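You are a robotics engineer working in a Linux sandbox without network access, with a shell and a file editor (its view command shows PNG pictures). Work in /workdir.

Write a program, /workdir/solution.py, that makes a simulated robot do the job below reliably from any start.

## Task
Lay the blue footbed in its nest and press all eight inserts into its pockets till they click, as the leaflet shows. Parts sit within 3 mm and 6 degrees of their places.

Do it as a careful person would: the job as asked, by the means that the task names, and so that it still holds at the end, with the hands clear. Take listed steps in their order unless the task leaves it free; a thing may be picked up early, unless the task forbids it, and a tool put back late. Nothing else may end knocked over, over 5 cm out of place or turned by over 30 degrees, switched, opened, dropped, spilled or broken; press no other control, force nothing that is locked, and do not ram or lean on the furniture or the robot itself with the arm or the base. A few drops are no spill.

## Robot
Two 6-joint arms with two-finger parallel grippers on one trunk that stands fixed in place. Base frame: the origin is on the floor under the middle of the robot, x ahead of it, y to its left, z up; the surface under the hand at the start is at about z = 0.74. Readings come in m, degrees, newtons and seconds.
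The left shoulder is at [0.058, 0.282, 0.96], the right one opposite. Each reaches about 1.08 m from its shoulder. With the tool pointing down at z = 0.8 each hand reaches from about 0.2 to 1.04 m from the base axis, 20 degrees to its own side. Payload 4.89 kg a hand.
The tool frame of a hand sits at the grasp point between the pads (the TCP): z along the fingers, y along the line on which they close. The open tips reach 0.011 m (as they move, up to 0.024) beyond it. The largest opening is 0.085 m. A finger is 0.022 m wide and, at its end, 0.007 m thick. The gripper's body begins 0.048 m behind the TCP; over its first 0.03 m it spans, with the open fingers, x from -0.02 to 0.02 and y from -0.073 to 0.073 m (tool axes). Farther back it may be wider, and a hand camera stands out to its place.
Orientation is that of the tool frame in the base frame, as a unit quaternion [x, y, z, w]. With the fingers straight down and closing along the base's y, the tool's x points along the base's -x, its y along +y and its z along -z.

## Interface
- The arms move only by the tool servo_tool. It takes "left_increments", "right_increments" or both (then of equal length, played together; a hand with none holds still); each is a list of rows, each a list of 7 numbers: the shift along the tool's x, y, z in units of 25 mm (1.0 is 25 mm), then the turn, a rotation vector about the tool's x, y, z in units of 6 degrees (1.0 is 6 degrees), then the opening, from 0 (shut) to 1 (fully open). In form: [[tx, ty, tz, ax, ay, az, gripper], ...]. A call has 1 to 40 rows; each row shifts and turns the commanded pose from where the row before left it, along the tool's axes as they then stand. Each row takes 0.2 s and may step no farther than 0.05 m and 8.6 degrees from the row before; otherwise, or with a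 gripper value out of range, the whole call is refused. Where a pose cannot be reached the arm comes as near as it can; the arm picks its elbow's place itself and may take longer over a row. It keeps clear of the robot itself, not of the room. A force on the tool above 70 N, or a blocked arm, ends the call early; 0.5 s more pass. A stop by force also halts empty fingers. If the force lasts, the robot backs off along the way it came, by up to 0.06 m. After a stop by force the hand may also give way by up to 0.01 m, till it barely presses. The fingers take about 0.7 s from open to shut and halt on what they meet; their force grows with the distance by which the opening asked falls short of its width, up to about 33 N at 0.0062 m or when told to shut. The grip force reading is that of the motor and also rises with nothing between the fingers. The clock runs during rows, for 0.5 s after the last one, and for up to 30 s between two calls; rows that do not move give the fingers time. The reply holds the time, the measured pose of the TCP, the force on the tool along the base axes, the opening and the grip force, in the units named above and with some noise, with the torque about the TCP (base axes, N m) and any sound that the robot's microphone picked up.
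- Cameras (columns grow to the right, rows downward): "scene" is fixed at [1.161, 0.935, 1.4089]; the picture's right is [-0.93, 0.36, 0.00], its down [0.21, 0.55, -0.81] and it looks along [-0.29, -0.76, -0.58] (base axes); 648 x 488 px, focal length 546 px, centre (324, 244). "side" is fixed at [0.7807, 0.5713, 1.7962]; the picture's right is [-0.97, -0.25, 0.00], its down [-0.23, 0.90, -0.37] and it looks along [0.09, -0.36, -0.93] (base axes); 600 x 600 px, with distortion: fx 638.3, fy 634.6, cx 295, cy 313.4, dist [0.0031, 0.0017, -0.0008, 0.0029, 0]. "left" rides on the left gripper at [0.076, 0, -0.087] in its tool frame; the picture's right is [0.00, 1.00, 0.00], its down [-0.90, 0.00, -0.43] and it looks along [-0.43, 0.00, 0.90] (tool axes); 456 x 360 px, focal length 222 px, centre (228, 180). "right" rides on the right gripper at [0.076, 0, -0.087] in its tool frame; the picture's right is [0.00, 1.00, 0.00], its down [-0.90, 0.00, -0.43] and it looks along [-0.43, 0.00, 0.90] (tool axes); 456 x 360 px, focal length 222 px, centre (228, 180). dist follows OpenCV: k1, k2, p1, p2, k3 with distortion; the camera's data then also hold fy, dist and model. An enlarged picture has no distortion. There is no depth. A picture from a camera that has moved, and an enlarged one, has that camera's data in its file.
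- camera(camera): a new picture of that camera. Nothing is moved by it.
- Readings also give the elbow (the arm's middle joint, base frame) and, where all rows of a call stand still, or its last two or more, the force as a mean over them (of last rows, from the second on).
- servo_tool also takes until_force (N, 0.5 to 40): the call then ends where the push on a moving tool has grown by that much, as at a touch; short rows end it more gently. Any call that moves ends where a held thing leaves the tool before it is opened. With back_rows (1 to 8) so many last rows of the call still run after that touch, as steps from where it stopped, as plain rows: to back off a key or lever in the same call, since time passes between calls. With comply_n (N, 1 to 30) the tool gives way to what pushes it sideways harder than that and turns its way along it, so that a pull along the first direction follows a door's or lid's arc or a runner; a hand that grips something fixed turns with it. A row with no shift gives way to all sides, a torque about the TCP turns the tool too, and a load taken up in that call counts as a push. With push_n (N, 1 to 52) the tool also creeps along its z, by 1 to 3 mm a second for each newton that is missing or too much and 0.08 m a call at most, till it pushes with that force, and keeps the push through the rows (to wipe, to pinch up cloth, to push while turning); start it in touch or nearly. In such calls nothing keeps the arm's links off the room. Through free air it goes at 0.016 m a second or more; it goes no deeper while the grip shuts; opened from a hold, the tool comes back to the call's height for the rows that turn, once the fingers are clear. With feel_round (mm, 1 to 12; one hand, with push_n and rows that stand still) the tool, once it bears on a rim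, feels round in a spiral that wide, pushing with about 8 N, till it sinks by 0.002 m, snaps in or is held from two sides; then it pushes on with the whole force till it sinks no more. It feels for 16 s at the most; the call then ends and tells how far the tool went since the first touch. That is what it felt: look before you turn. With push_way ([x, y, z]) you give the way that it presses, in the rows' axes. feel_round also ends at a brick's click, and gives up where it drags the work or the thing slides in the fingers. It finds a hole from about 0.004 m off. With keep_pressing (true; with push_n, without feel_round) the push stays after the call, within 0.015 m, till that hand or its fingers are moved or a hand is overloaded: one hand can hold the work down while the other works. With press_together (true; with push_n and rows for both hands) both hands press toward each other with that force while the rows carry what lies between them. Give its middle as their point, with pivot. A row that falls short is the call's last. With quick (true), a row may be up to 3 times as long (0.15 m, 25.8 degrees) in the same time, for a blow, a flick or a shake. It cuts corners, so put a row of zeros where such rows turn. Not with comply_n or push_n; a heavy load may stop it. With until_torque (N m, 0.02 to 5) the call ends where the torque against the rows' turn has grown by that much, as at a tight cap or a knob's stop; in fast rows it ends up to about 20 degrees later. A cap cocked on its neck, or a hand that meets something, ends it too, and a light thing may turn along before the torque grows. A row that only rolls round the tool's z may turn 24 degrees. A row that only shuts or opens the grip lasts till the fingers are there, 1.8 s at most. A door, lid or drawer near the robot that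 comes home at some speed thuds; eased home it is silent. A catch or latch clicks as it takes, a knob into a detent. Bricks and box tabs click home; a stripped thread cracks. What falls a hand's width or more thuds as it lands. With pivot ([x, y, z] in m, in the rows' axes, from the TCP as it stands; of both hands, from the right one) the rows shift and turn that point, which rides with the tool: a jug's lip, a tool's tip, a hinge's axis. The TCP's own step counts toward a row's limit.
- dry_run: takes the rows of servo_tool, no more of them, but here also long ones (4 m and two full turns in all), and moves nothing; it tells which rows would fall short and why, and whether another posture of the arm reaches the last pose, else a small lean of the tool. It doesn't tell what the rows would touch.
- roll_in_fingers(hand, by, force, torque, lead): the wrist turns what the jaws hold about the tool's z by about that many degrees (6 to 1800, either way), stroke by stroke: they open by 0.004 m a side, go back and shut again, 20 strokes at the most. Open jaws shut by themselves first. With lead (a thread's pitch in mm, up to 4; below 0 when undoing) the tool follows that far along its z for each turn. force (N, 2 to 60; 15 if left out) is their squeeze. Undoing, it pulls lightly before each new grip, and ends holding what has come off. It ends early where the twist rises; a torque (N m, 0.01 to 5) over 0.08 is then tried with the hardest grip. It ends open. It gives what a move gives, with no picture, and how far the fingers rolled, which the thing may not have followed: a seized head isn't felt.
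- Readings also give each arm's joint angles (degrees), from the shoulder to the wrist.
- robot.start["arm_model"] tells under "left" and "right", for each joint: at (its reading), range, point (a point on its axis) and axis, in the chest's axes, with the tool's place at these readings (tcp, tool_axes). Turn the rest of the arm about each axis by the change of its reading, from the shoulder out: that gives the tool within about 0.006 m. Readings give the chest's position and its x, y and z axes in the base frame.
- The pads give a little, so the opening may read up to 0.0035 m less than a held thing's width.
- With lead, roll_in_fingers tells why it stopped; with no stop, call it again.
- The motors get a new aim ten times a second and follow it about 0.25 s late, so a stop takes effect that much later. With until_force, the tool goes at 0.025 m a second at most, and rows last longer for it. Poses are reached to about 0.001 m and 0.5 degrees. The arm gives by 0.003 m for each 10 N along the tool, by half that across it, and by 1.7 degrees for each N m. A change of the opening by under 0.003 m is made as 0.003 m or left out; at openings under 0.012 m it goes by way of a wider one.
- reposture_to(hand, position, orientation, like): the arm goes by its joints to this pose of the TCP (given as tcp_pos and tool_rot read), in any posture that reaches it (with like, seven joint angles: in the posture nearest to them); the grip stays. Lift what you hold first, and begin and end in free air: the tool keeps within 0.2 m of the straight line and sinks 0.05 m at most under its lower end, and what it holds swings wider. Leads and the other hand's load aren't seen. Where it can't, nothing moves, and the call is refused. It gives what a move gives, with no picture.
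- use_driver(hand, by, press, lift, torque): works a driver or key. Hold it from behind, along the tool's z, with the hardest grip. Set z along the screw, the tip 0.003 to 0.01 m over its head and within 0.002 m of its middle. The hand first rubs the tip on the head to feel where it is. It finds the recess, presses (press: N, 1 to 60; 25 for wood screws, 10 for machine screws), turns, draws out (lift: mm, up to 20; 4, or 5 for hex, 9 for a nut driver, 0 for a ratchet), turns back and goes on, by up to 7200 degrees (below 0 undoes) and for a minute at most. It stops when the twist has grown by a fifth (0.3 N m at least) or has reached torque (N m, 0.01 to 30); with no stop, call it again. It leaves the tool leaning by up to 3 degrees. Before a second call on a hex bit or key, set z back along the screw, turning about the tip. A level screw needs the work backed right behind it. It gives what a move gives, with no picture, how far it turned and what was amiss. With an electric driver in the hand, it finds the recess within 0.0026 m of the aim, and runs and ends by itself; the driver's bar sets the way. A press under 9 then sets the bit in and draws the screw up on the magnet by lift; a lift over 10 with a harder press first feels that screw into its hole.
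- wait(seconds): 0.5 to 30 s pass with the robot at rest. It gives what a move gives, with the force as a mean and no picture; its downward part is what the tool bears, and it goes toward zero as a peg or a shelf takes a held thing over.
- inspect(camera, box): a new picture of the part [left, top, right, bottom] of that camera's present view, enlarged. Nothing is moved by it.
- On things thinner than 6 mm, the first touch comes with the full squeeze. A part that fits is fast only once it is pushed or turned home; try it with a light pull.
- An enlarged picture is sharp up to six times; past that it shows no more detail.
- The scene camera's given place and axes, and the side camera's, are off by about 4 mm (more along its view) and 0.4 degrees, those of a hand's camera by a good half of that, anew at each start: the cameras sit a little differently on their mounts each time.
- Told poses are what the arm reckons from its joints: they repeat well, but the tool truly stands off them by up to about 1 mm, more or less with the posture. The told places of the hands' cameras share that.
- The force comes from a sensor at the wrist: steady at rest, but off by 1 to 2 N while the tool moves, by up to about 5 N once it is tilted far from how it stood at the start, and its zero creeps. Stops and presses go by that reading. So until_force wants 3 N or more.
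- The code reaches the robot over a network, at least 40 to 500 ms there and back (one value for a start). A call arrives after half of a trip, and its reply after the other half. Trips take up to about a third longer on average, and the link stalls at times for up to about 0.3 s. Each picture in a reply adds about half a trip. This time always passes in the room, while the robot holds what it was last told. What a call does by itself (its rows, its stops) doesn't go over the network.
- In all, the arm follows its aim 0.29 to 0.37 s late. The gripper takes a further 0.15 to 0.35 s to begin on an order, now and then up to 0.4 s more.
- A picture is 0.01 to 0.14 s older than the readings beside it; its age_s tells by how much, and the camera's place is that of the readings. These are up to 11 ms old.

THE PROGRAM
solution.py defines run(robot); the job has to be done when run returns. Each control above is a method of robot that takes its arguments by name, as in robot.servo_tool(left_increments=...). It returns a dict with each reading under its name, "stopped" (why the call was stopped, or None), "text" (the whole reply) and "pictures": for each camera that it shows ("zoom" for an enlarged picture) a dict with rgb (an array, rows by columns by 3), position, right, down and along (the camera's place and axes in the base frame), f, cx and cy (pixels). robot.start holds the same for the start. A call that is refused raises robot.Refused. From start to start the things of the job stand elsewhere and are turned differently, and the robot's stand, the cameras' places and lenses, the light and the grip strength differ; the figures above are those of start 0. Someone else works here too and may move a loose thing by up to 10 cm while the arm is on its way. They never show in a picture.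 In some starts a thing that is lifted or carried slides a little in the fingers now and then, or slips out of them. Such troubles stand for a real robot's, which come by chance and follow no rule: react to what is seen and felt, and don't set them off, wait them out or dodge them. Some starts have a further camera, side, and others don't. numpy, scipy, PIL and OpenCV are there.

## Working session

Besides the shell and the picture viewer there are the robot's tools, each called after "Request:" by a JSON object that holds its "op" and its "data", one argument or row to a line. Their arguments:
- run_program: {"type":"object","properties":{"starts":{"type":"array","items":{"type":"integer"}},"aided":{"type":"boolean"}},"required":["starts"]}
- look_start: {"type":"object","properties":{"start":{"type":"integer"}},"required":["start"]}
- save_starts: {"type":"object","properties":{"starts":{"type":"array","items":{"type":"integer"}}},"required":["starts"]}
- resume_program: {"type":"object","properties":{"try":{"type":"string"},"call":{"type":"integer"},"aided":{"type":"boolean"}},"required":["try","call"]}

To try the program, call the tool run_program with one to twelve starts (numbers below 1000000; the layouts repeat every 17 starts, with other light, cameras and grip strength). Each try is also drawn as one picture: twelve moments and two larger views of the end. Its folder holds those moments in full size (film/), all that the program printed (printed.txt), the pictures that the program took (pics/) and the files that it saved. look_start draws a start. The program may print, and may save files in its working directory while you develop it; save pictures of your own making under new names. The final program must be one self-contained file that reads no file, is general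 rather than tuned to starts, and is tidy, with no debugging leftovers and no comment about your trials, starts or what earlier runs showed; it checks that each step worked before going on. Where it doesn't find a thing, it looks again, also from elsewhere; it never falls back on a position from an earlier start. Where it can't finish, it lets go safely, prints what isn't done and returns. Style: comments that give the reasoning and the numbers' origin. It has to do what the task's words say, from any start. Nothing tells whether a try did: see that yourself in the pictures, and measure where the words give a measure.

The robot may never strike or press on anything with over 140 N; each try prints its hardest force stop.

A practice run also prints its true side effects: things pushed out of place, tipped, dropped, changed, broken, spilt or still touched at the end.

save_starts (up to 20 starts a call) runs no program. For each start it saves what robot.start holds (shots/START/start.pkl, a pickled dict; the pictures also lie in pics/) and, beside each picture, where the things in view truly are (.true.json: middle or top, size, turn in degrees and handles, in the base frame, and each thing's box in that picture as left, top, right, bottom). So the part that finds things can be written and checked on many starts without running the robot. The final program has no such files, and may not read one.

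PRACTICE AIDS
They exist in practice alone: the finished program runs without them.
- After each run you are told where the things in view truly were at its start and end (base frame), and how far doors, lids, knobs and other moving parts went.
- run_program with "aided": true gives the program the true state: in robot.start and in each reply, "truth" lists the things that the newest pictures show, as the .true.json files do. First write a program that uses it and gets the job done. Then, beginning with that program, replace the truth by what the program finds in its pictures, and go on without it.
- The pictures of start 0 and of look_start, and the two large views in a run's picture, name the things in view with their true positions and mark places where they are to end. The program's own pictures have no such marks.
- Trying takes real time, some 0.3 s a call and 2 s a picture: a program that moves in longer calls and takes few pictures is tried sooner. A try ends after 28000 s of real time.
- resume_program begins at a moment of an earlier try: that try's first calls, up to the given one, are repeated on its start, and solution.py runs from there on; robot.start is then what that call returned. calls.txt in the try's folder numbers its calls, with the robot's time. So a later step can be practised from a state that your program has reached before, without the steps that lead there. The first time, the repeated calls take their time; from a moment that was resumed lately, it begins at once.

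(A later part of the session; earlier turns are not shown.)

```bash
cd /workdir && cat src/30_arm.py src/40_vision.py
```

```text
# --------------------------------------------------------------------------------------- arm
FULLY_OPEN = 0.085
PAD_HALF_WIDTH = 0.011
FINGER_THICK = 0.007
MOST_STRETCH = 0.811    # the two long links measure 0.817 m together
MOST_ROLL = 170         # the last joint ends at 175 degrees


def tip_reach(opening):
    """How far the fingertips stand beyond the TCP: 11 mm when open, 24 mm when shut.

    The pads swing on 57.5 mm links that stand 37 mm out and 44 mm forward when fully open.
    """
    out = 0.037 - (FULLY_OPEN - opening) / 2
    return 0.011 + np.sqrt(0.0575 ** 2 - out ** 2) - 0.044


def pointing_down(yaw, lean=0.0):
    """Tool axes with the camera behind and the fingers leaning ahead, as seen along `yaw`."""
    return turn(yaw * UP) @ turn([0, -lean, 0]) @ np.diag([-1.0, 1.0, -1.0])


def in_fingers(points, opening, margin):
    """Which points (tool frame) lie within `margin` of the fingers or their links."""
    x, y, back = abs(points[..., 0]), abs(points[..., 1]), tip_reach(opening) - points[..., 2]
    outer = opening / 2 + FINGER_THICK + 0.2 * np.maximum(back, 0)
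    pads = ((x < PAD_HALF_WIDTH + margin) & (back > -margin)
            & (y > opening / 2 - margin) & (y < outer + margin))
    links = (x < 0.02 + margin) & (back > 0.036 - margin) & (y < 0.073 + margin)
    return pads | links


class Arm:
    """Turns poses in the base frame into servo rows, and keeps the newest readings."""

    def __init__(self, robot, side):
        self.robot, self.side = robot, side
        self.snaps = 0              # how many the microphone has picked up
        self.read(robot.start)
        self.aim = self.pose        # the commanded pose, which the rows build on
        self.jaws = FULLY_OPEN      # the commanded opening
        self.base = np.add(robot.start["chest position"], robot.start["arm_model"][side]["point"][0])

    def read(self, reply):
        def reading(name):
            return reply[f"{self.side}_{name}"]
        self.pose = Pose(reading("tcp_pos"), Rotation.from_quat(reading("tool_rot")).as_matrix())
        self.opening = reading("opening")
        # Empty fingers read under 1 N unless they are shut on each other.
        self.gripping = reading("grip_force") > 2 and self.opening > 3 * MM
        self.stopped = reply.get("stopped")
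        heard = [line for line in reply["text"].splitlines() if line.startswith("heard")]
        self.snaps += any("snap" in line or "click" in line for line in heard)

    def posture(self, pose):
        """For the left arm: how far the wrist is from the shoulder, and the last joint's angle.

        From the arm's model: the tool is 242 mm long, the wrist 100 mm, and the tool's axis
        passes 134 mm beside the plane of the two long links.
        """
        wrist = pose.t - 0.242 * pose.R[:, 2] - self.base
        swing = heading(wrist) + np.degrees(np.arcsin(0.1341 / max(np.hypot(*wrist[:2]), 0.1341)))
        link = np.cross(direction(swing + 90), pose.R[:, 2])
        link /= np.linalg.norm(link)
        wrist += 0.1 * link
        return np.hypot(wrist @ direction(swing), wrist[2]), heading(link @ pose.R)

    def reaches(self, pose):
        stretch, roll = self.posture(pose)
        return stretch < MOST_STRETCH and abs(roll) < MOST_ROLL

    def follow(self, poses, **guard):
        """One row to each of the poses. Returns whether all were run."""
        for first in range(0, len(poses), 40):
            path = [self.aim] + poses[first:first + 40]
            steps = [before.inverse() @ after for before, after in zip(path, path[1:])]
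            rows = [[*step.t / 0.025, *turn_vector(step.R) / 6, self.jaws / FULLY_OPEN] for step in steps]
            rows = {f"{self.side}_increments": np.array(rows).tolist()}
            self.read(self.robot.servo_tool(**rows, **guard))
            if self.stopped:
                # The commanded pose stays on the path, as far along as the tool got.
                passed = [before.toward(after, share) for before, after in zip(path, path[1:])
                          for share in np.linspace(0, 1, 11)]
                self.aim = min(passed, key=lambda pose: np.linalg.norm(pose.t - self.pose.t))
                return False
            self.aim = path[-1]
        return True

    def line(self, *goals, step=0.02, **guard):
        """Straight from goal to goal in rows of `step` and 7 degrees, and a row to settle in."""
        poses = []
        for start, goal in zip((self.aim, *goals), goals):
            shift, spin = goal.offset_from(start)
            count = int(max(np.linalg.norm(shift) / step, np.linalg.norm(spin) / 7)) + 1
            poses += [start.toward(goal, (i + 1) / count) for i in range(count)]
        return self.follow(poses + poses[-1:], **guard)

    def feel(self, goal, force=3.0):
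        """Goes toward the goal at 10 mm a second. Returns whether it met something."""
        return not self.line(goal, step=2 * MM, until_force=force)

    def trust_reading(self):
        """In free air the tool is where it is commanded, so the reading corrects the books.

        It is taken whole where it is off by more than the arm's 1 mm and 0.5 degrees.
        """
        shift, spin = self.pose.offset_from(self.aim)
        astray = np.linalg.norm(shift) > 1.3 * MM or np.linalg.norm(spin) > 0.7
        self.aim = self.aim.toward(self.pose, 1.0 if astray else 0.3)

    def set_jaws(self, opening):
        self.jaws = float(np.clip(opening, 0, FULLY_OPEN))
        self.follow([self.aim])


# ------------------------------------------------------------------------------------ vision
def told_camera(picture):
    axes = np.array([picture[name] for name in ("right", "down", "along")]).T
    return Pose(picture["position"], Rotation.from_matrix(axes).as_matrix())


class View:
    """A picture; one of the hand camera also knows the state of the hand."""

    def __init__(self, picture, tool=None, opening=None, lever=None, mount=Pose()):
        self.told = told_camera(picture)
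        if tool:
            # The camera's place is taken from the tool's, so that a held part has one and the
            # same place in the hand in every view.
            self.told = Pose(tool.t + self.told.R @ lever, self.told.R)
        self.camera = self.told @ mount
        self.tool, self.opening = tool, opening
        self.f = picture["f"]
        self.centre = np.array([picture["cx"], picture["cy"]]) - 0.5  # pixel centres are whole
        self.rgb = picture["rgb"]
        self.size = np.array(self.rgb.shape[1::-1])
        # The root evens out the contrast of edges in light and in shadow.
        self.tone = cv2.GaussianBlur(np.sqrt(self.rgb.astype(np.float32) + 8), (0, 0), 0.8)

    def project(self, points):
        seen = self.camera.inverse() @ points
        return self.f * seen[..., :2] / np.maximum(seen[..., 2:], MM) + self.centre

    def on_plane(self, pixels, z):
        """Where the rays through these pixels meet the height z."""
        rays = lift((np.asarray(pixels) - self.centre) / self.f, 1.0) @ self.camera.R.T
        return self.camera.t + rays * (z - self.camera.t[2]) / np.minimum(rays[:, 2:], -0.2)

    def pixel_size(self, point):
        return (self.camera.inverse() @ point)[2] / self.f

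    def behind_fingers(self, points, margin):
        """Follows each ray through the slab in which the fingers move."""
        to_tool = self.tool.inverse()
        eye, points = to_tool @ self.camera.t, to_tool @ points
        hidden = np.zeros(points.shape[:-1], bool)
        for x in (0.02, PAD_HALF_WIDTH, 0.0, -PAD_HALF_WIDTH):
            share = (eye[0] - x) / np.maximum(eye[0] - points[..., :1], eye[0] - x)
            hidden |= in_fingers(eye + share * (points - eye), self.opening, margin)
        return hidden

    def shows(self, points, margin, covers=()):
        """Which points are in the picture, and not behind the fingers or a convex cover."""
        pixels = self.project(points)
        shown = ((pixels > 5) & (pixels < self.size - 6)).all(-1)
        if self.tool:
            shown &= ~self.behind_fingers(points, margin)
        if len(covers):
            mask = np.zeros(self.size[::-1], np.uint8)
            for cover in covers:
                hull = cv2.convexHull(np.int32(np.clip(self.project(cover), -9999, 9999)))
                width = int(2 * margin / self.pixel_size(cover.mean(0)))
                cv2.fillConvexPoly(mask, hull, 1)
                cv2.polylines(mask, [hull], True, 1, int(np.clip(width, 1, 99)))
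            column, row = np.int32(np.clip(pixels, 0, self.size - 1)).T
            shown &= mask[row, column] == 0
        return shown

    def find_edges(self, points, normals, up, reach):
        """Searches across each expected edge, from the face outward, for the first sharp step.

        The first one is the face's own edge; its side wall and shadow come farther out.
        Returns the pixels of the steps, the search directions, and where a step was found.
        """
        pixels = self.project(points)
        along = self.project(points + 0.1 * MM * np.cross(up, normals)) - pixels
        along /= np.linalg.norm(along, axis=1, keepdims=True) + 1e-9
        across = along[:, ::-1] * [1, -1]
        away = self.project(points + 0.1 * MM * normals) - pixels
        across *= np.sign((away * across).sum(1, keepdims=True))
        span = int(np.clip(reach / self.pixel_size(points.mean(0)), 1, 40)) + 2
        steps = np.arange(-span, span + 0.1, 0.5)
        grid = np.float32(pixels[:, None, None] + steps[:, None, None] * across[:, None, None]
                          + np.arange(-2, 3)[:, None] * along[:, None, None])
        profile = cv2.remap(self.tone, grid.reshape(len(pixels), -1, 2), None, cv2.INTER_LINEAR,
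                            borderMode=cv2.BORDER_REPLICATE)
        profile = profile.reshape(len(pixels), len(steps), 5, 3).mean(2)
        slope = np.linalg.norm(profile[:, 4:] - profile[:, :-4], axis=2)
        before, middle, after = slope[:, :-2], slope[:, 1:-1], slope[:, 2:]
        floor = 0.35 * np.maximum(slope.max(1, keepdims=True), 1)  # over grain and soft shadows
        peaks = (middle >= before) & (middle > after) & (middle > floor)
        first = np.arange(len(pixels)), peaks.argmax(1)
        bend = np.minimum(before[first] - 2 * middle[first] + after[first], -1e-6)
        offset = steps[3:-3][first[1]] + 0.25 * (before[first] - after[first]) / bend
        found = peaks.any(1)
        return pixels + (offset * found)[:, None] * across, across, found


def fit(edges, prior, spread, views, reach=4 * MM, covers=(), start=None):
    """The pose that lays the edges on the steps in the views, and the share that then agrees.

    `spread` tells how far the pose may be from the prior: sideways and in height (m), in tilt
    and in yaw (degrees). The search narrows from `reach` to half a millimetre.
    """
    side, height, tilt, yaw = spread
    stiffness = 1 / np.array([side, side, height, *np.radians([tilt, tilt, yaw])]) ** 2
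    pose, share = start or prior, 0.0
    for span in np.repeat(np.geomspace(reach, 0.5 * MM, 4), 2):
        sightings, expected = [], 0
        for view in views:
            points = pose @ edges.points
            # The foot of a wall counts where the wall looks wider than the search is long.
            rays = pose.inverse() @ view.camera.t - edges.points
            wall = -edges.points[:, 2] * (rays * edges.normals).sum(1) / abs(rays[:, 2])
            usable = (edges.points[:, 2] == 0) | (wall > span + MM)
            shown = np.flatnonzero(usable & view.shows(points, 0.6 * MM, covers))
            expected += len(shown)
            if len(shown):
                pixels, across, found = view.find_edges(
                    points[shown], edges.normals[shown] @ pose.R.T, pose.R[:, 2], span)
                sightings.append((view, shown[found], pixels[found], across[found]))
        if expected < 15:
            return pose, 0.0
        for _ in range(3):
            shift, spin = pose.offset_from(prior)
            matrix, pull, agree = np.diag(stiffness), -stiffness * np.r_[shift, np.radians(spin)], 0
            for view, index, pixels, across in sightings:
                # A step and the camera span a plane in which the edge's point has to lie.
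                level = (across * (pixels - view.centre)).sum(1) / view.f
                planes = np.column_stack([across, -level]) @ view.camera.R.T
                points = pose @ edges.points[index]
                miss = ((points - view.camera.t) * planes).sum(1)
                rates = np.hstack([planes, np.cross(points - pose.t, planes)])
                noise = max(0.25 * MM, 0.7 * view.pixel_size(pose.t))
                weight = 1 / (1 + (miss / max(span / 3, noise / 2)) ** 2) / noise ** 2
                matrix = matrix + rates.T @ (weight[:, None] * rates)
                pull = pull - rates.T @ (weight * miss)
                agree += np.exp(-0.5 * (miss / noise) ** 2).sum()
            step = np.linalg.solve(matrix, pull)
            pose = Pose(pose.t + step[:3], turn(np.degrees(step[3:])) @ pose.R)
            share = agree / expected
    return pose, share


class Eye:
    """The camera on the working hand."""

    def __init__(self, arm):
        self.arm = arm
        self.mount = Pose()     # from where the camera is said to be to where it is
        picture = arm.robot.start["pictures"][arm.side]
        self.in_tool = arm.pose.inverse() @ told_camera(picture)
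        first = self.as_view(picture)
        self.lens = first.f, first.centre, first.size

    def as_view(self, picture):
        return View(picture, self.arm.pose, self.arm.opening, self.in_tool.t @ self.in_tool.R, self.mount)

    def wide(self):
        return self.as_view(self.arm.robot.camera(camera=self.arm.side)["pictures"][self.arm.side])

    def close(self, point, radius):
        """An enlarged picture of a ball round the point."""
        f, centre, size = self.lens
        seen = (self.arm.pose @ self.in_tool @ self.mount).inverse() @ point
        half = size / 2 * np.clip(2 * f * radius / seen[2] / size[1], 1 / 6, 1)
        middle = np.clip(f * seen[:2] / seen[2] + centre, half, size - half)
        box = [float(value) for value in (*(middle - half), *(middle + half))]
        return self.as_view(self.arm.robot.inspect(camera=self.arm.side, box=box)["pictures"]["zoom"])

    def calibrate(self, views, edges, pose):
        """Finds the mount from views of one level face, taken with the hand turned differently.

        The face's height is known by touch. The mount is said to be off by about 2.5 mm and
        0.25 degrees, which serves as the prior. Returns the face's pose and the median miss.
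        """
        def arrange(x):
            mount = Pose(x[:3] * MM, turn(x[3:6]))
            for view in views:
                view.camera = view.told @ mount
            return mount, Pose.flat(pose.t + [x[6] * MM, x[7] * MM, 0], pose.yaw + x[8])

        def misses(x):
            face = arrange(x)[1]
            return np.concatenate(
                [((view.project(face @ edges.points[index]) - pixels) * across).sum(1)
                 * view.pixel_size(face.t) / MM for view, index, pixels, across in sightings]
                + [x[:3] / 2.5 * 0.3, x[3:6] / 0.25 * 0.3])

        x = np.zeros(9)
        for span in (8, 5, 3, 1.5, 1):
            face, sightings = arrange(x)[1], []
            points = face @ edges.points
            for view in views:
                pixels, across, found = view.find_edges(points, edges.normals @ face.R.T, UP, span * MM)
                index = np.flatnonzero(found & view.shows(points, 3 * MM))
                sightings.append((view, index, pixels[index], across[index]))
            x = least_squares(misses, x, loss="cauchy", f_scale=span / 3).x
        self.mount, face = arrange(x)
        return face, np.median(abs(misses(x))) * MM
```

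```bash
cd /workdir && cat src/50_search.py src/60_plan.py
```

```text
# ------------------------------------------------------------------------------------ search
# Colours as (log R/G, log B/G), which light and shade hardly change. They were read off the
# hand camera's pictures, and are used after the cast has been taken off at the table's wood.
COLOURS = {
    "blue": (-0.36, 0.39), "purple": (0.35, 0.48), "pink": (0.49, 0.09), "red": (0.97, -0.14),
    "orange": (0.58, -0.65), "yellow": (0.22, -1.07), "green": (-0.43, -0.75),
    "mat": (-0.30, -0.18), "white": (0.04, -0.07), "beige": (0.14, -0.27), "wood": (0.27, -0.36),
}


def chroma(rgb):
    logs = np.log(cv2.GaussianBlur(np.float32(rgb), (0, 0), 0.7) + 3)
    return logs[..., ::2] - logs[..., 1:2]


def colour_cast(views):
    """By how much the wood, which fills most of a survey, is off its usual colour."""
    offs = np.vstack([chroma(view.rgb)[view.rgb.max(2) > 40] for view in views]) - COLOURS["wood"]
    cast = np.zeros(2)
    for _ in range(4):
        cast = np.median(offs[np.linalg.norm(offs - cast, axis=1) < 0.2], axis=0)
    return np.float32(cast)


class TopView:
    """A square piece of a view, redrawn from straight above at the height of its middle."""

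    def __init__(self, view, middle, half, cell, cast):
        self.middle, self.cell, self.half = np.array(middle), cell, int(half / cell)
        rows, columns = np.indices((2 * self.half + 1,) * 2)
        self.points = self.point(columns, rows)
        self.valid = view.shows(self.points, 2 * MM)
        blur = max(0.3, 0.4 * cell / view.pixel_size(self.middle))
        self.rgb = cv2.remap(cv2.GaussianBlur(np.float32(view.rgb), (0, 0), blur),
                             np.float32(view.project(self.points)), None, cv2.INTER_LINEAR)
        offs = (chroma(self.rgb) - cast)[:, :, None] - np.float32(list(COLOURS.values()))
        closeness = -(offs ** 2).sum(-1) / (2 * 0.12 ** 2)
        odds = np.exp(closeness - closeness.max(-1, keepdims=True))
        odds *= self.valid[..., None] / odds.sum(-1, keepdims=True)
        self.colour = dict(zip(COLOURS, np.moveaxis(odds, -1, 0)))
        self.colour["not blue"] = 1 - self.colour["blue"]
        # Edge directions as doubled angles, so that it doesn't matter which side is lighter.
        tone = cv2.GaussianBlur(np.sqrt(self.rgb + 8), (0, 0), 0.8)
        dx, dy = cv2.Sobel(tone, -1, 1, 0) / 8, cv2.Sobel(tone, -1, 0, 1) / 8
        gain = self.valid / ((dx ** 2 + dy ** 2).sum(-1) + 0.2 ** 2)
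        self.grain = np.dstack([(dx ** 2 - dy ** 2).sum(-1) * gain, 2 * (dx * dy).sum(-1) * gain])

    def point(self, column, row):
        return self.middle + self.cell * np.stack([column - self.half, row - self.half, 0 * row], -1)

    def stencil(self, part, yaw):
        """Rewards the colour inside the outline, its lack just outside, and edges along it."""
        band = max(2, int(5 * MM / self.cell))
        half = int(part.radius / self.cell) + band + 2
        spin = turn(yaw * UP)[:2, :2]
        inside = np.zeros((2 * half + 1,) * 2, np.uint8)
        loops = [np.int32(16 * (loop @ spin.T / self.cell + half)) for loop in (part.outline, *part.holes)]
        cv2.fillPoly(inside, loops, 1, shift=4)
        around = cv2.dilate(inside, cv2.getStructuringElement(cv2.MORPH_ELLIPSE, (2 * band + 1,) * 2)) - inside
        stencil = np.zeros(inside.shape + (3,), np.float32)
        stencil[..., 0] = inside / inside.sum() - around / around.sum()
        column, row = np.int32(np.round(part.edges.points[:, :2] @ spin.T / self.cell + half)).T
        x, y = spin @ part.edges.normals[:, :2].T
        np.add.at(stencil, (row, column), np.column_stack([0 * x, x * x - y * y, 2 * x * y]) / len(x))
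        return stencil

    def search(self, part, step, count=3, apart=None):
        """The best places for a part, as (score, pose); a perfect match scores 2.

        Places closer than the part's size count as one, unless they are turned `apart`.
        """
        image = np.float32(np.dstack([self.colour[part.colour], self.grain]))
        yaws = np.arange(0, 360 / len(part.twins), step) if part.twins else np.zeros(1)
        scores = []
        for yaw in yaws:
            stencil = self.stencil(part, yaw)
            padded = cv2.copyMakeBorder(image, *[len(stencil) // 2] * 4, cv2.BORDER_CONSTANT)
            scores.append(cv2.matchTemplate(padded, stencil, cv2.TM_CCORR))
        scores, found = np.array(scores), []
        for _ in range(count):
            index, row, column = np.unravel_index(scores.argmax(), scores.shape)
            pose = Pose.flat(self.point(column, row), yaws[index])
            found.append((float(scores[index, row, column]), pose))
            near = np.linalg.norm(self.points - pose.t, axis=-1) < 0.6 * part.radius
            alike = abs(wrap(yaws - yaws[index])) < (apart or 360)
            scores[alike[:, None, None] & near] = -1
        return found


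def best_places(views, part, z, cast, count=3):
    """Where in these wide views the part most likely lies, best first, as (score, pose)."""
    large = part.radius > 0.05
    found = []
    for view in views:
        middle = view.on_plane([view.size * [0.5, 0.42]], z)[0]
        span = 1.05 * (view.camera.t[2] - z)
        cell = min(span / 110 if large else span / 170, 4 * MM)
        found += TopView(view, middle, span, cell, cast).search(part, 4 if large else 18, count)
    return sorted(found, key=lambda hit: -hit[0])


def crossing(rays):
    """The point nearest to lines given as (origin, a second point)."""
    matrix, pull = np.zeros((3, 3)), np.zeros(3)
    for origin, through in rays:
        way = (through - origin) / np.linalg.norm(through - origin)
        across = np.eye(3) - np.outer(way, way)
        matrix, pull = matrix + across, pull + across @ origin
    return np.linalg.solve(matrix + 1e-6 * np.eye(3), pull + 1e-6 * rays[0][1])


def exact_pose(part, views, near, cast):
    """The full pose of a part from views taken from different sides, and its share.

    It may lean on something, so the fit is begun level and then tilted, at the likeliest yaws.
    """
    cell = max(0.7 * MM, part.radius / 60)
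    found = [TopView(view, near, part.radius + 0.02, cell, cast).search(part, 5, 3, apart=20)
             for view in views]
    middle = crossing([(view.camera.t, hits[0][1].t) for view, hits in zip(views, found)])
    if np.linalg.norm(middle - near) > 0.03 or min(hits[0][0] for hits in found) < 0.6:
        return Pose(near), 0.0
    yaws = [pose.yaw for score, pose in found[0] if score > 0.7 * found[0][0][0]] if part.twins else [0]
    spread = (0.01, 0.005, 15, 20 if part.twins else 0.1)
    best = Pose(near), 0.0
    for slope in {PLUG_PART: (0, 18, 36, 60, 90), FOOTBED: (0, 5)}.get(part, (0, 18)):
        sides = range(0, 360, 45) if slope else [0]
        # The match may have caught the top face, or the whole body with its side wall.
        for yaw, side, height in itertools.product(yaws, sides, (0, part.thick / 2)):
            start = Pose(middle, turn(slope * direction(side)) @ turn(yaw * UP)) @ Pose(height * UP)
            if all((view.camera.t - start.t) @ start.R[:, 2] > 0.03 for view in views):
                result = fit(part.edges_and_foot, start, spread, views, max(3.5 * MM, 3 * cell))
                best = max(best, result, key=lambda pair: pair[1])
        if best[1] > 0.8:
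            break
    return best


def find_mat(views, z, cast):
    """Points on the rim of the largest green patch in the views."""
    largest, rim = 1000, np.zeros((0, 3))   # cells: a quarter of the mat
    for view in views:
        top = TopView(view, view.on_plane([view.size / 2], z)[0], 0.45, 5 * MM, cast)
        green = cv2.morphologyEx(np.uint8(top.colour["mat"] > 0.7), cv2.MORPH_OPEN, np.ones((5, 5)))
        for patch in cv2.findContours(green, cv2.RETR_EXTERNAL, cv2.CHAIN_APPROX_SIMPLE)[0]:
            if cv2.contourArea(patch) > largest:
                largest, rim = cv2.contourArea(patch), top.point(*patch[:, 0].T)
    return rim


def find_leaflet(views, table):
    """Tries all places on the table for a sheet that is whiter just inside its rim than outside.

    Returns its pose, or None. The hand camera's views then give the exact place.
    """
    rim, normals = LEAFLET.edges.points[::12], LEAFLET.edges.normals[::12]
    probes = np.array([rim - 15 * MM * normals, rim + 15 * MM * normals])
    places = lift(np.mgrid[0.4:1.5:0.012, -0.7:0.9:0.012].reshape(2, -1).T, table)
    whiteness = []
    for view in views:
        # The weakest colour channel is high only on white; closing wipes out the print.
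        white = cv2.morphologyEx(view.rgb.min(2), cv2.MORPH_CLOSE, np.ones((5, 5)))
        rays = view.on_plane(np.indices(view.size).reshape(2, -1).T, table)
        shown = view.shows(rays, 3 * MM).reshape(view.size).T
        whiteness.append(np.where(shown, np.log(white + 10.0), np.nan).astype(np.float32))
    best = 0.0, None
    for yaw in range(-180, 1, 4):   # it faces the robot's side of the table
        points = np.float32(places[:, None, None] + Pose.flat([0, 0, 0], yaw) @ LEAFLET_LEAN @ probes)
        score = 0
        for view, white in zip(views, whiteness):
            pixels = np.float32(view.project(points)).reshape(len(places), -1, 2)
            seen = cv2.remap(white, pixels, None, cv2.INTER_NEAREST, borderValue=np.nan)
            step = seen[:, :len(rim)] - seen[:, len(rim):]
            score = score + np.nansum(np.clip(step / 0.3, -1, 1) - 0.3, axis=1)
        if score.max() > best[0]:
            best = score.max(), Pose.flat(places[score.argmax()], yaw) @ LEAFLET_LEAN
    if best[0] < 0.25 * len(rim):
        return None
    # The print makes edges inside the sheet, so the search runs from outside inward.
    edges = Edges(LEAFLET.edges.points, -LEAFLET.edges.normals)
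    pose, share = fit(edges, best[1], (0.02, 2 * MM, 0.5, 3), [v for v in views if v.tool], 15 * MM)
    return pose if share > 0.5 else best[1]


# ---------------------------------------------------------------------------------- planning
WIDE_GAP = 0.02     # gaps wider than this are all the same
MOST_TILT = 35      # degrees; beyond that the camera's bracket comes down to the table


class Solid:
    """The convex hull of a part, as something that is in the hand's way."""
    FACES = np.array([direction(angle) for angle in range(0, 360, 15)] + [UP, -UP])

    def __init__(self, part, pose, margin=0.0):
        self.to_own = pose.inverse()
        self.limits = (part.corners @ self.FACES.T).max(0) + margin
        self.middle = pose.t
        self.radius = np.hypot(part.radius, part.thick) + margin + WIDE_GAP

    def gap(self, points):
        near = points[((points - self.middle) ** 2).sum(1) < self.radius ** 2]
        return ((self.to_own @ near) @ self.FACES.T - self.limits).max(1).min(initial=WIDE_GAP)


def grid(*ranges):
    return np.array(list(itertools.product(*ranges)))


@functools.lru_cache(maxsize=None)
def hand_points(*openings):
    """Points on the hand in the tool frame, with the fingers at each of these openings."""
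    points = [grid(np.linspace(-0.1, 0.1, 9), (-0.025, 0.025), (-0.075, -0.13)),    # camera, bracket
              grid((-0.06, 0, 0.06), (-0.06, 0, 0.06), (-0.14, -0.22, -0.3))]       # wrist
    for opening in openings:
        x, side, out, back = grid(np.linspace(-1, 1, 7), (-1, 1), (0, 0.5, 1), (0, 0.004, 0.01, 0.02)).T
        y = side * (opening / 2 + out * (FINGER_THICK + 0.2 * back))
        points.append(np.column_stack([x * PAD_HALF_WIDTH, y, tip_reach(opening) - back]))
        points.append(grid((-0.02, 0.02), np.linspace(-0.073, 0.073, 7), (tip_reach(opening) - 0.04, -0.07)))
    return np.vstack(points)


class Grip:
    """A way to pinch a part.

    `place` lies on the top face midway between the pads, with y along the closing line. The
    tips go `bite` down the sides, which leaves the lower half free to enter a pocket. A
    squeeze of 5 mm gives 8 to 15 N, and keeps the soft parts nearly in shape.
    """

    def __init__(self, place, width, flaw=0.0, bite=4.5 * MM, squeeze=5 * MM, spare=5 * MM):
        self.place, self.width, self.flaw, self.bite = place, width, flaw, bite
        self.shut = max(width - squeeze, 0.0)
        self.open = min(width + 2 * spare, FULLY_OPEN)
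        self.loose = min(width + spare, FULLY_OPEN)

    def hold(self, yaw, lean):
        """The tool in the part's frame. It leans about the closing line, so the pads stay flat
        on the part; the more it leans, the more it grips with the pads' low corners."""
        R = pointing_down(yaw, lean)
        on_pad = [8 * MM * np.clip(lean / 25, -1, 1), 0, tip_reach(self.width - 2 * MM)]
        return self.place @ Pose(-self.bite * UP - R @ on_pad, R)


def pinch(part, x, y, yaw, **details):
    """The grip with the pads' middle near (x, y) mm and their faces along `yaw`."""
    place = Pose.flat([x * MM, y * MM, 0], yaw)
    along, across, _ = (place.inverse() @ lift(part.outline)).T
    across = across[abs(along) < PAD_HALF_WIDTH]
    return Grip(place @ Pose([0, (across.min() + across.max()) / 2, 0]), np.ptp(across), **details)


def pinches(part, *places):
    """Each with a full bite and, for tight spots, a shallow one."""
    return [pinch(part, x, y, yaw, flaw=flaw + extra, bite=bite * MM)
            for x, y, yaw, flaw in places for extra, bite in ((0, 4.5), (2, 3.5))]


def rim_grip(angle):
    """On the wall round the footbed's heel pocket, with one finger in the pocket."""
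    heel = SLOTS[0].place.t * [1, 1, 0]
    inner = RING_PART.radius + PLAY
    around = lift(SOLE) - heel
    beside = abs(around @ direction(angle + 90)) < 4 * MM
    outer = (around[beside] @ direction(angle)).max()
    place = Pose.flat(heel + (inner + outer) / 2 * direction(angle), angle - 90)
    return Grip(place, outer - inner, 2.0, bite=3.7 * MM, squeeze=FULLY_OPEN, spare=7.5 * MM)


# The footbed fits the jaws only at its waist, 75 mm wide. Far off, where the hand has to point
# outward, it is taken by the rim; that grip is too loose to aim by, so it only brings it nearer.
RIM_GRIPS = [rim_grip(angle) for angle in range(90, 271, 10)]
ALL_ROUND = [(0, 0, yaw, 0) for yaw in range(0, 180, 15)]
# Places where two sides face each other; sides that aren't parallel count as a flaw.
GRIPS = {
    FOOTBED: [pinch(FOOTBED, -30, 0, -6, bite=5.5 * MM, squeeze=12 * MM, spare=10 * MM)],
    RING_PART: pinches(RING_PART, *ALL_ROUND),
    PLUG_PART: pinches(PLUG_PART, *ALL_ROUND),
    RIB_PART: pinches(RIB_PART, (0, 0, 90, 0), (0, 0, 0, 0), (12, 0, 0, 1), (-12, 0, 0, 1)),
    RIB_ON_SIDE: pinches(RIB_ON_SIDE, (0, 0, 90, 0)),
    YELLOW_PART: pinches(YELLOW_PART, (0, 0, 90, 0), (0, 0, 0, 0)),
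    GREEN_PART: pinches(GREEN_PART, (0, 0, 90, 0), (6, 0, 5, 2)),
    PINK_PART: pinches(PINK_PART, (0, 10, 90, 0), (-11, 2, 25, 4)),
    PURPLE_PART: pinches(PURPLE_PART, (0, -8, 90, 0), (-12, -1, 160, 4)),
}


class Plan:
    """How to take a part and where to put it down."""

    def __init__(self, cost, grip, hold, goal):
        self.cost, self.grip, self.hold, self.goal = cost, grip, hold, goal


class Room:
    """What stands on the table, and which poses of the hand it leaves free."""

    def __init__(self, arm, table):
        self.arm, self.table = arm, table
        self.table_yaw = 0.0
        self.ground = np.zeros((0, 3))  # points known to be on the table
        self.solids = {}                # lists of them, by name

    def gap(self, points, but=()):
        solids = [solid for name, group in self.solids.items() if name not in but for solid in group]
        return min([points[:, 2].min() - self.table] + [solid.gap(points) for solid in solids])

    def clear_of_leaflet(self, points):
        return all(solid.gap(points) > 10 * MM for solid in self.solids.get("leaflet", ()))

    def allows(self, pose):
        return self.arm.reaches(pose) and self.clear_of_leaflet(pose @ hand_points(FULLY_OPEN))

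    def trouble(self, tool, *openings):
        """What speaks against a working pose: narrow gaps and a slanted hand."""
        if tool.tilt > MOST_TILT or not (self.arm.reaches(tool) and self.arm.reaches(tool.raised(0.03))):
            return np.inf
        gap = self.gap(tool @ hand_points(*openings)) / MM
        return 6 / (min(gap, 5) + 0.5) + tool.tilt / 20 if gap > 0 else np.inf

    def plan(self, pose, grips, goals, shunned=()):
        """The cheapest way to bring a part from the pose to one of the goals, or None.

        Goals come with a cost each. Holds near the shunned ones have failed before.
        """
        takes = []
        for grip, yaw, lean in itertools.product(grips, (0, 180), range(-32, 33, 4)):
            hold = grip.hold(yaw, lean)
            tool = pose @ hold
            cost = grip.flaw + abs(lean) / 20 + self.trouble(tool, grip.open, grip.width)
            cost += 5 * sum(abs(tool.R[:, 1] @ other.R[:, 1]) > 0.95 for other in shunned)
            takes.append((cost, grip, hold))
        best = Plan(np.inf, None, None, None)
        for cost, grip, hold in sorted(takes, key=lambda take: take[0]):
            for extra, goal in goals:
                if cost + extra + 1 < best.cost:    # no working pose costs less than 1
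                    lay = goal @ hold
                    swing = abs(self.arm.posture(lay)[1] - self.arm.posture(pose @ hold)[1])
                    total = cost + extra + swing / 200 + self.trouble(lay, grip.loose, grip.width)
                    if total < best.cost:
                        best = Plan(total, grip, hold, goal)
        return best if best.grip else None

    def on_table(self, points):
        """A rectangle along the table's sides round all that stands on it is table, too."""
        ways = np.array([direction(self.table_yaw + 90 * i) for i in range(4)]).T
        return (points @ ways <= (self.ground @ ways).max(0)).all(-1)

    def free_places(self, part, pose):
        """Level poses on the bare table with their costs, the nearest first.

        The upright hand reaches about 0.9 m from the shoulder; places beyond 0.8 m cost more.
        """
        spots = lift(grid(np.arange(0.3, 1.1, 0.02), np.arange(-0.4, 0.9, 0.02)), self.table + part.thick)
        far = np.linalg.norm((spots - self.arm.base)[:, :2], axis=1)
        costs = 10 * np.linalg.norm(spots - pose.t, axis=1) + 20 * np.maximum(far - 0.8, 0)
        places = [(cost + abs(spin) / 90, spot, spin) for spin in range(-180, 180, 15)
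                  for cost, spot, good in zip(costs, spots, self.on_table(spots) & (far < 0.92)) if good]
        rim = resample(part.outline + 0.01 * outward(part.outline), 8 * MM)
        middle = lift(np.vstack([0.7 * rim, 0.4 * rim]), -part.thick / 2)   # the rim may overhang
        face = np.vstack([middle, lift(rim, -part.thick / 2)])
        solids = list(itertools.chain(*self.solids.values()))
        for cost, spot, spin in sorted(places, key=lambda place: place[0]):
            place = Pose.flat(spot, pose.yaw + spin)
            points = place @ face
            if self.on_table(place @ middle).all() and all(solid.gap(points) > 8 * MM for solid in solids):
                yield cost, place
```

```bash
cd /workdir && cat src/70_hand.py
```

```text
# ---------------------------------------------------------------------------------- handling
CRUISE = 0.04   # over the table: the tallest things on it, a seated plug or a leaning rib, reach 0.03


class Setback(Exception):
    """A step didn't work out; it is begun again from a fresh look."""


class Hand:
    """Moves the left hand about the room, takes parts and puts them down."""

    def __init__(self, arm, eye, room):
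        self.arm, self.eye, self.room = arm, eye, room
        self.part = self.grip = self.held = None    # the load, and its pose in the tool frame

    def points(self):
        points = hand_points(self.arm.jaws)
        return np.vstack([points, self.held @ self.part.corners]) if self.part else points

    def aloft(self, pose):
        """The pose, raised if need be until the hand and its load pass over everything."""
        return pose.raised(max(0.0, self.room.table + CRUISE - (pose @ self.points())[:, 2].min()))

    def within_bounds(self, pose):
        """The pose, drawn toward the shoulder until it is in reach and clear of the leaflet."""
        pose = self.aloft(pose)
        for _ in range(50):
            if self.arm.posture(pose)[0] < MOST_STRETCH and self.room.clear_of_leaflet(pose @ self.points()):
                break
            pose = pose.shifted(5 * MM * direction(heading(self.arm.base - pose.t)))
        return pose

    def move(self, *goals, step=0.02):
        if not self.arm.line(*goals, step=step):
            raise Setback(f"the move was cut short ({self.arm.stopped})")

    def travel(self, goal):
        """Up, and across to above the goal; the wrist turns the way that its last joint allows."""
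        arm = self.arm
        start, end = self.aloft(arm.aim), self.aloft(goal)
        roll = arm.posture(end)[1] - arm.posture(start)[1]
        spin = roll + wrap(end.yaw - start.yaw - roll)
        unspun = Pose(end.t, turn(-spin * UP) @ end.R)
        step = 0.03 if self.part else 0.045
        count = int(max(np.linalg.norm(end.t - start.t) / (0.9 * step), abs(spin) / 6.5)) + 1
        # Standing for a row at the top keeps the lagging arm from cutting the corner.
        way = [start, start] if start.t[2] > arm.aim.t[2] + MM else []
        for share in np.arange(1, count) / count:
            pose = start.toward(unspun, share)
            way.append(self.within_bounds(Pose(pose.t, turn(share * spin * UP) @ pose.R)))
        self.move(*way, end, step=step)
        arm.trust_reading()
        if np.linalg.norm(arm.pose.t - end.t) > 2 * MM:
            self.move(end)

    def look_from(self, point, distance, side):
        """Brings the camera to that distance from the point, turned by `side` degrees round it.

        Far points are looked at with the hand leaning outward, which reaches farther.
        """
        yaw = heading(point - self.arm.base) + 8 + side
        for lean in range(0, 36, 5):
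            R = pointing_down(yaw, lean)
            camera = Pose(R=R) @ self.eye.in_tool
            pose = Pose(point - distance * camera.R[:, 2] - camera.t, R)
            if self.room.allows(pose):
                break
        self.travel(self.within_bounds(pose))

    def picture(self, part, pose, margin=0.015):
        return self.eye.wide() if part.radius > 0.1 else self.eye.close(pose.t, part.radius + margin)

    def take(self, part, pose, plan):
        """Takes the part, after a last look from just above it: it may have been moved."""
        arm, grip = self.arm, plan.grip
        arm.jaws = grip.open
        self.travel(pose @ Pose(0.025 * UP) @ plan.hold)
        seen, share = fit(part.edges_and_foot, pose, (3 * MM, 0.3 * MM, 0.5, 3 if part.twins else 0.01),
                          [self.picture(part, pose)], 3 * MM)
        if share < 0.5:
            raise Setback("it is no longer where it was seen")
        tool = seen @ plan.hold
        self.move(seen @ Pose(0.012 * UP) @ plan.hold)
        if arm.feel(tool, force=4) and np.linalg.norm(arm.pose.t - tool.t) > 1.5 * MM:
            raise Setback("a finger met something on the way down")
        arm.set_jaws(grip.shut)
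        if not arm.gripping:
            raise Setback("the fingers closed on nothing")
        # Closing centres the part between the pads.
        held = arm.pose.inverse() @ seen
        self.part, self.grip, self.held = part, grip, held.shifted([0, -(held @ grip.place.t)[1], 0])
        self.move(self.aloft(arm.aim), step=0.008)
        self.check_load()

    def check_load(self):
        if not self.arm.gripping:
            raise Setback("it slipped out of the fingers")

    def measure_load(self, view):
        """Updates the load's pose in the fingers; it is squashed there, and may have slid."""
        part, to_part = self.part, self.held.inverse()
        scales = np.linspace(min(self.arm.opening / self.grip.width, 1) - 0.05, 1, 8)
        shapes = [part.edges_and_foot.squashed(to_part.t, to_part.R[:, 1], scale) for scale in scales]
        expected, spin = view.tool @ self.held, 3 if part.twins else 0.01
        for spread, reach in (((2 * MM, 0.3 * MM, 2, spin), 3 * MM), ((6 * MM, 2 * MM, 10, 3 * spin), 8 * MM)):
            pose, share = max((fit(shape, expected, spread, [view], reach) for shape in shapes),
                              key=lambda result: result[1])
            if share > 0.6:
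                break
        if share < 0.45:
            raise Setback("its place in the fingers can't be made out")
        self.held = view.tool.inverse() @ pose

    def tool_for(self, goal):
        return goal @ self.held.inverse()

    def lower(self, goal):
        """Lowers the load to the goal, feeling for the last part. Returns by how much it fell short."""
        tool = self.tool_for(goal)
        self.move(tool.raised(0.012))
        self.arm.feel(tool)
        self.check_load()
        return (self.arm.pose @ self.held).t[2] - goal.t[2]

    def let_go(self):
        """Opens a little, so as not to brush the neighbours, and rises. Returns the part's pose."""
        pose = self.arm.pose @ self.held
        self.arm.set_jaws(self.grip.loose)
        self.part = self.grip = self.held = None
        self.move(self.aloft(self.arm.aim.raised(0.02)))
        return pose

    def set_down(self, goal):
        self.travel(self.tool_for(goal))
        self.check_load()
        self.lower(goal.raised(-MM))
        return self.let_go()

    def touch(self, point, tool):
        """Comes down with the tool, which stands at the point's expected height, till it touches.

        Returns the height of the point as felt.
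        """
        self.travel(tool)
        self.move(tool.raised(0.012))
        if not self.arm.feel(tool.raised(-0.012)):
            raise Setback("there was nothing to touch")
        return point[2] + self.arm.pose.t[2] - tool.t[2]
```

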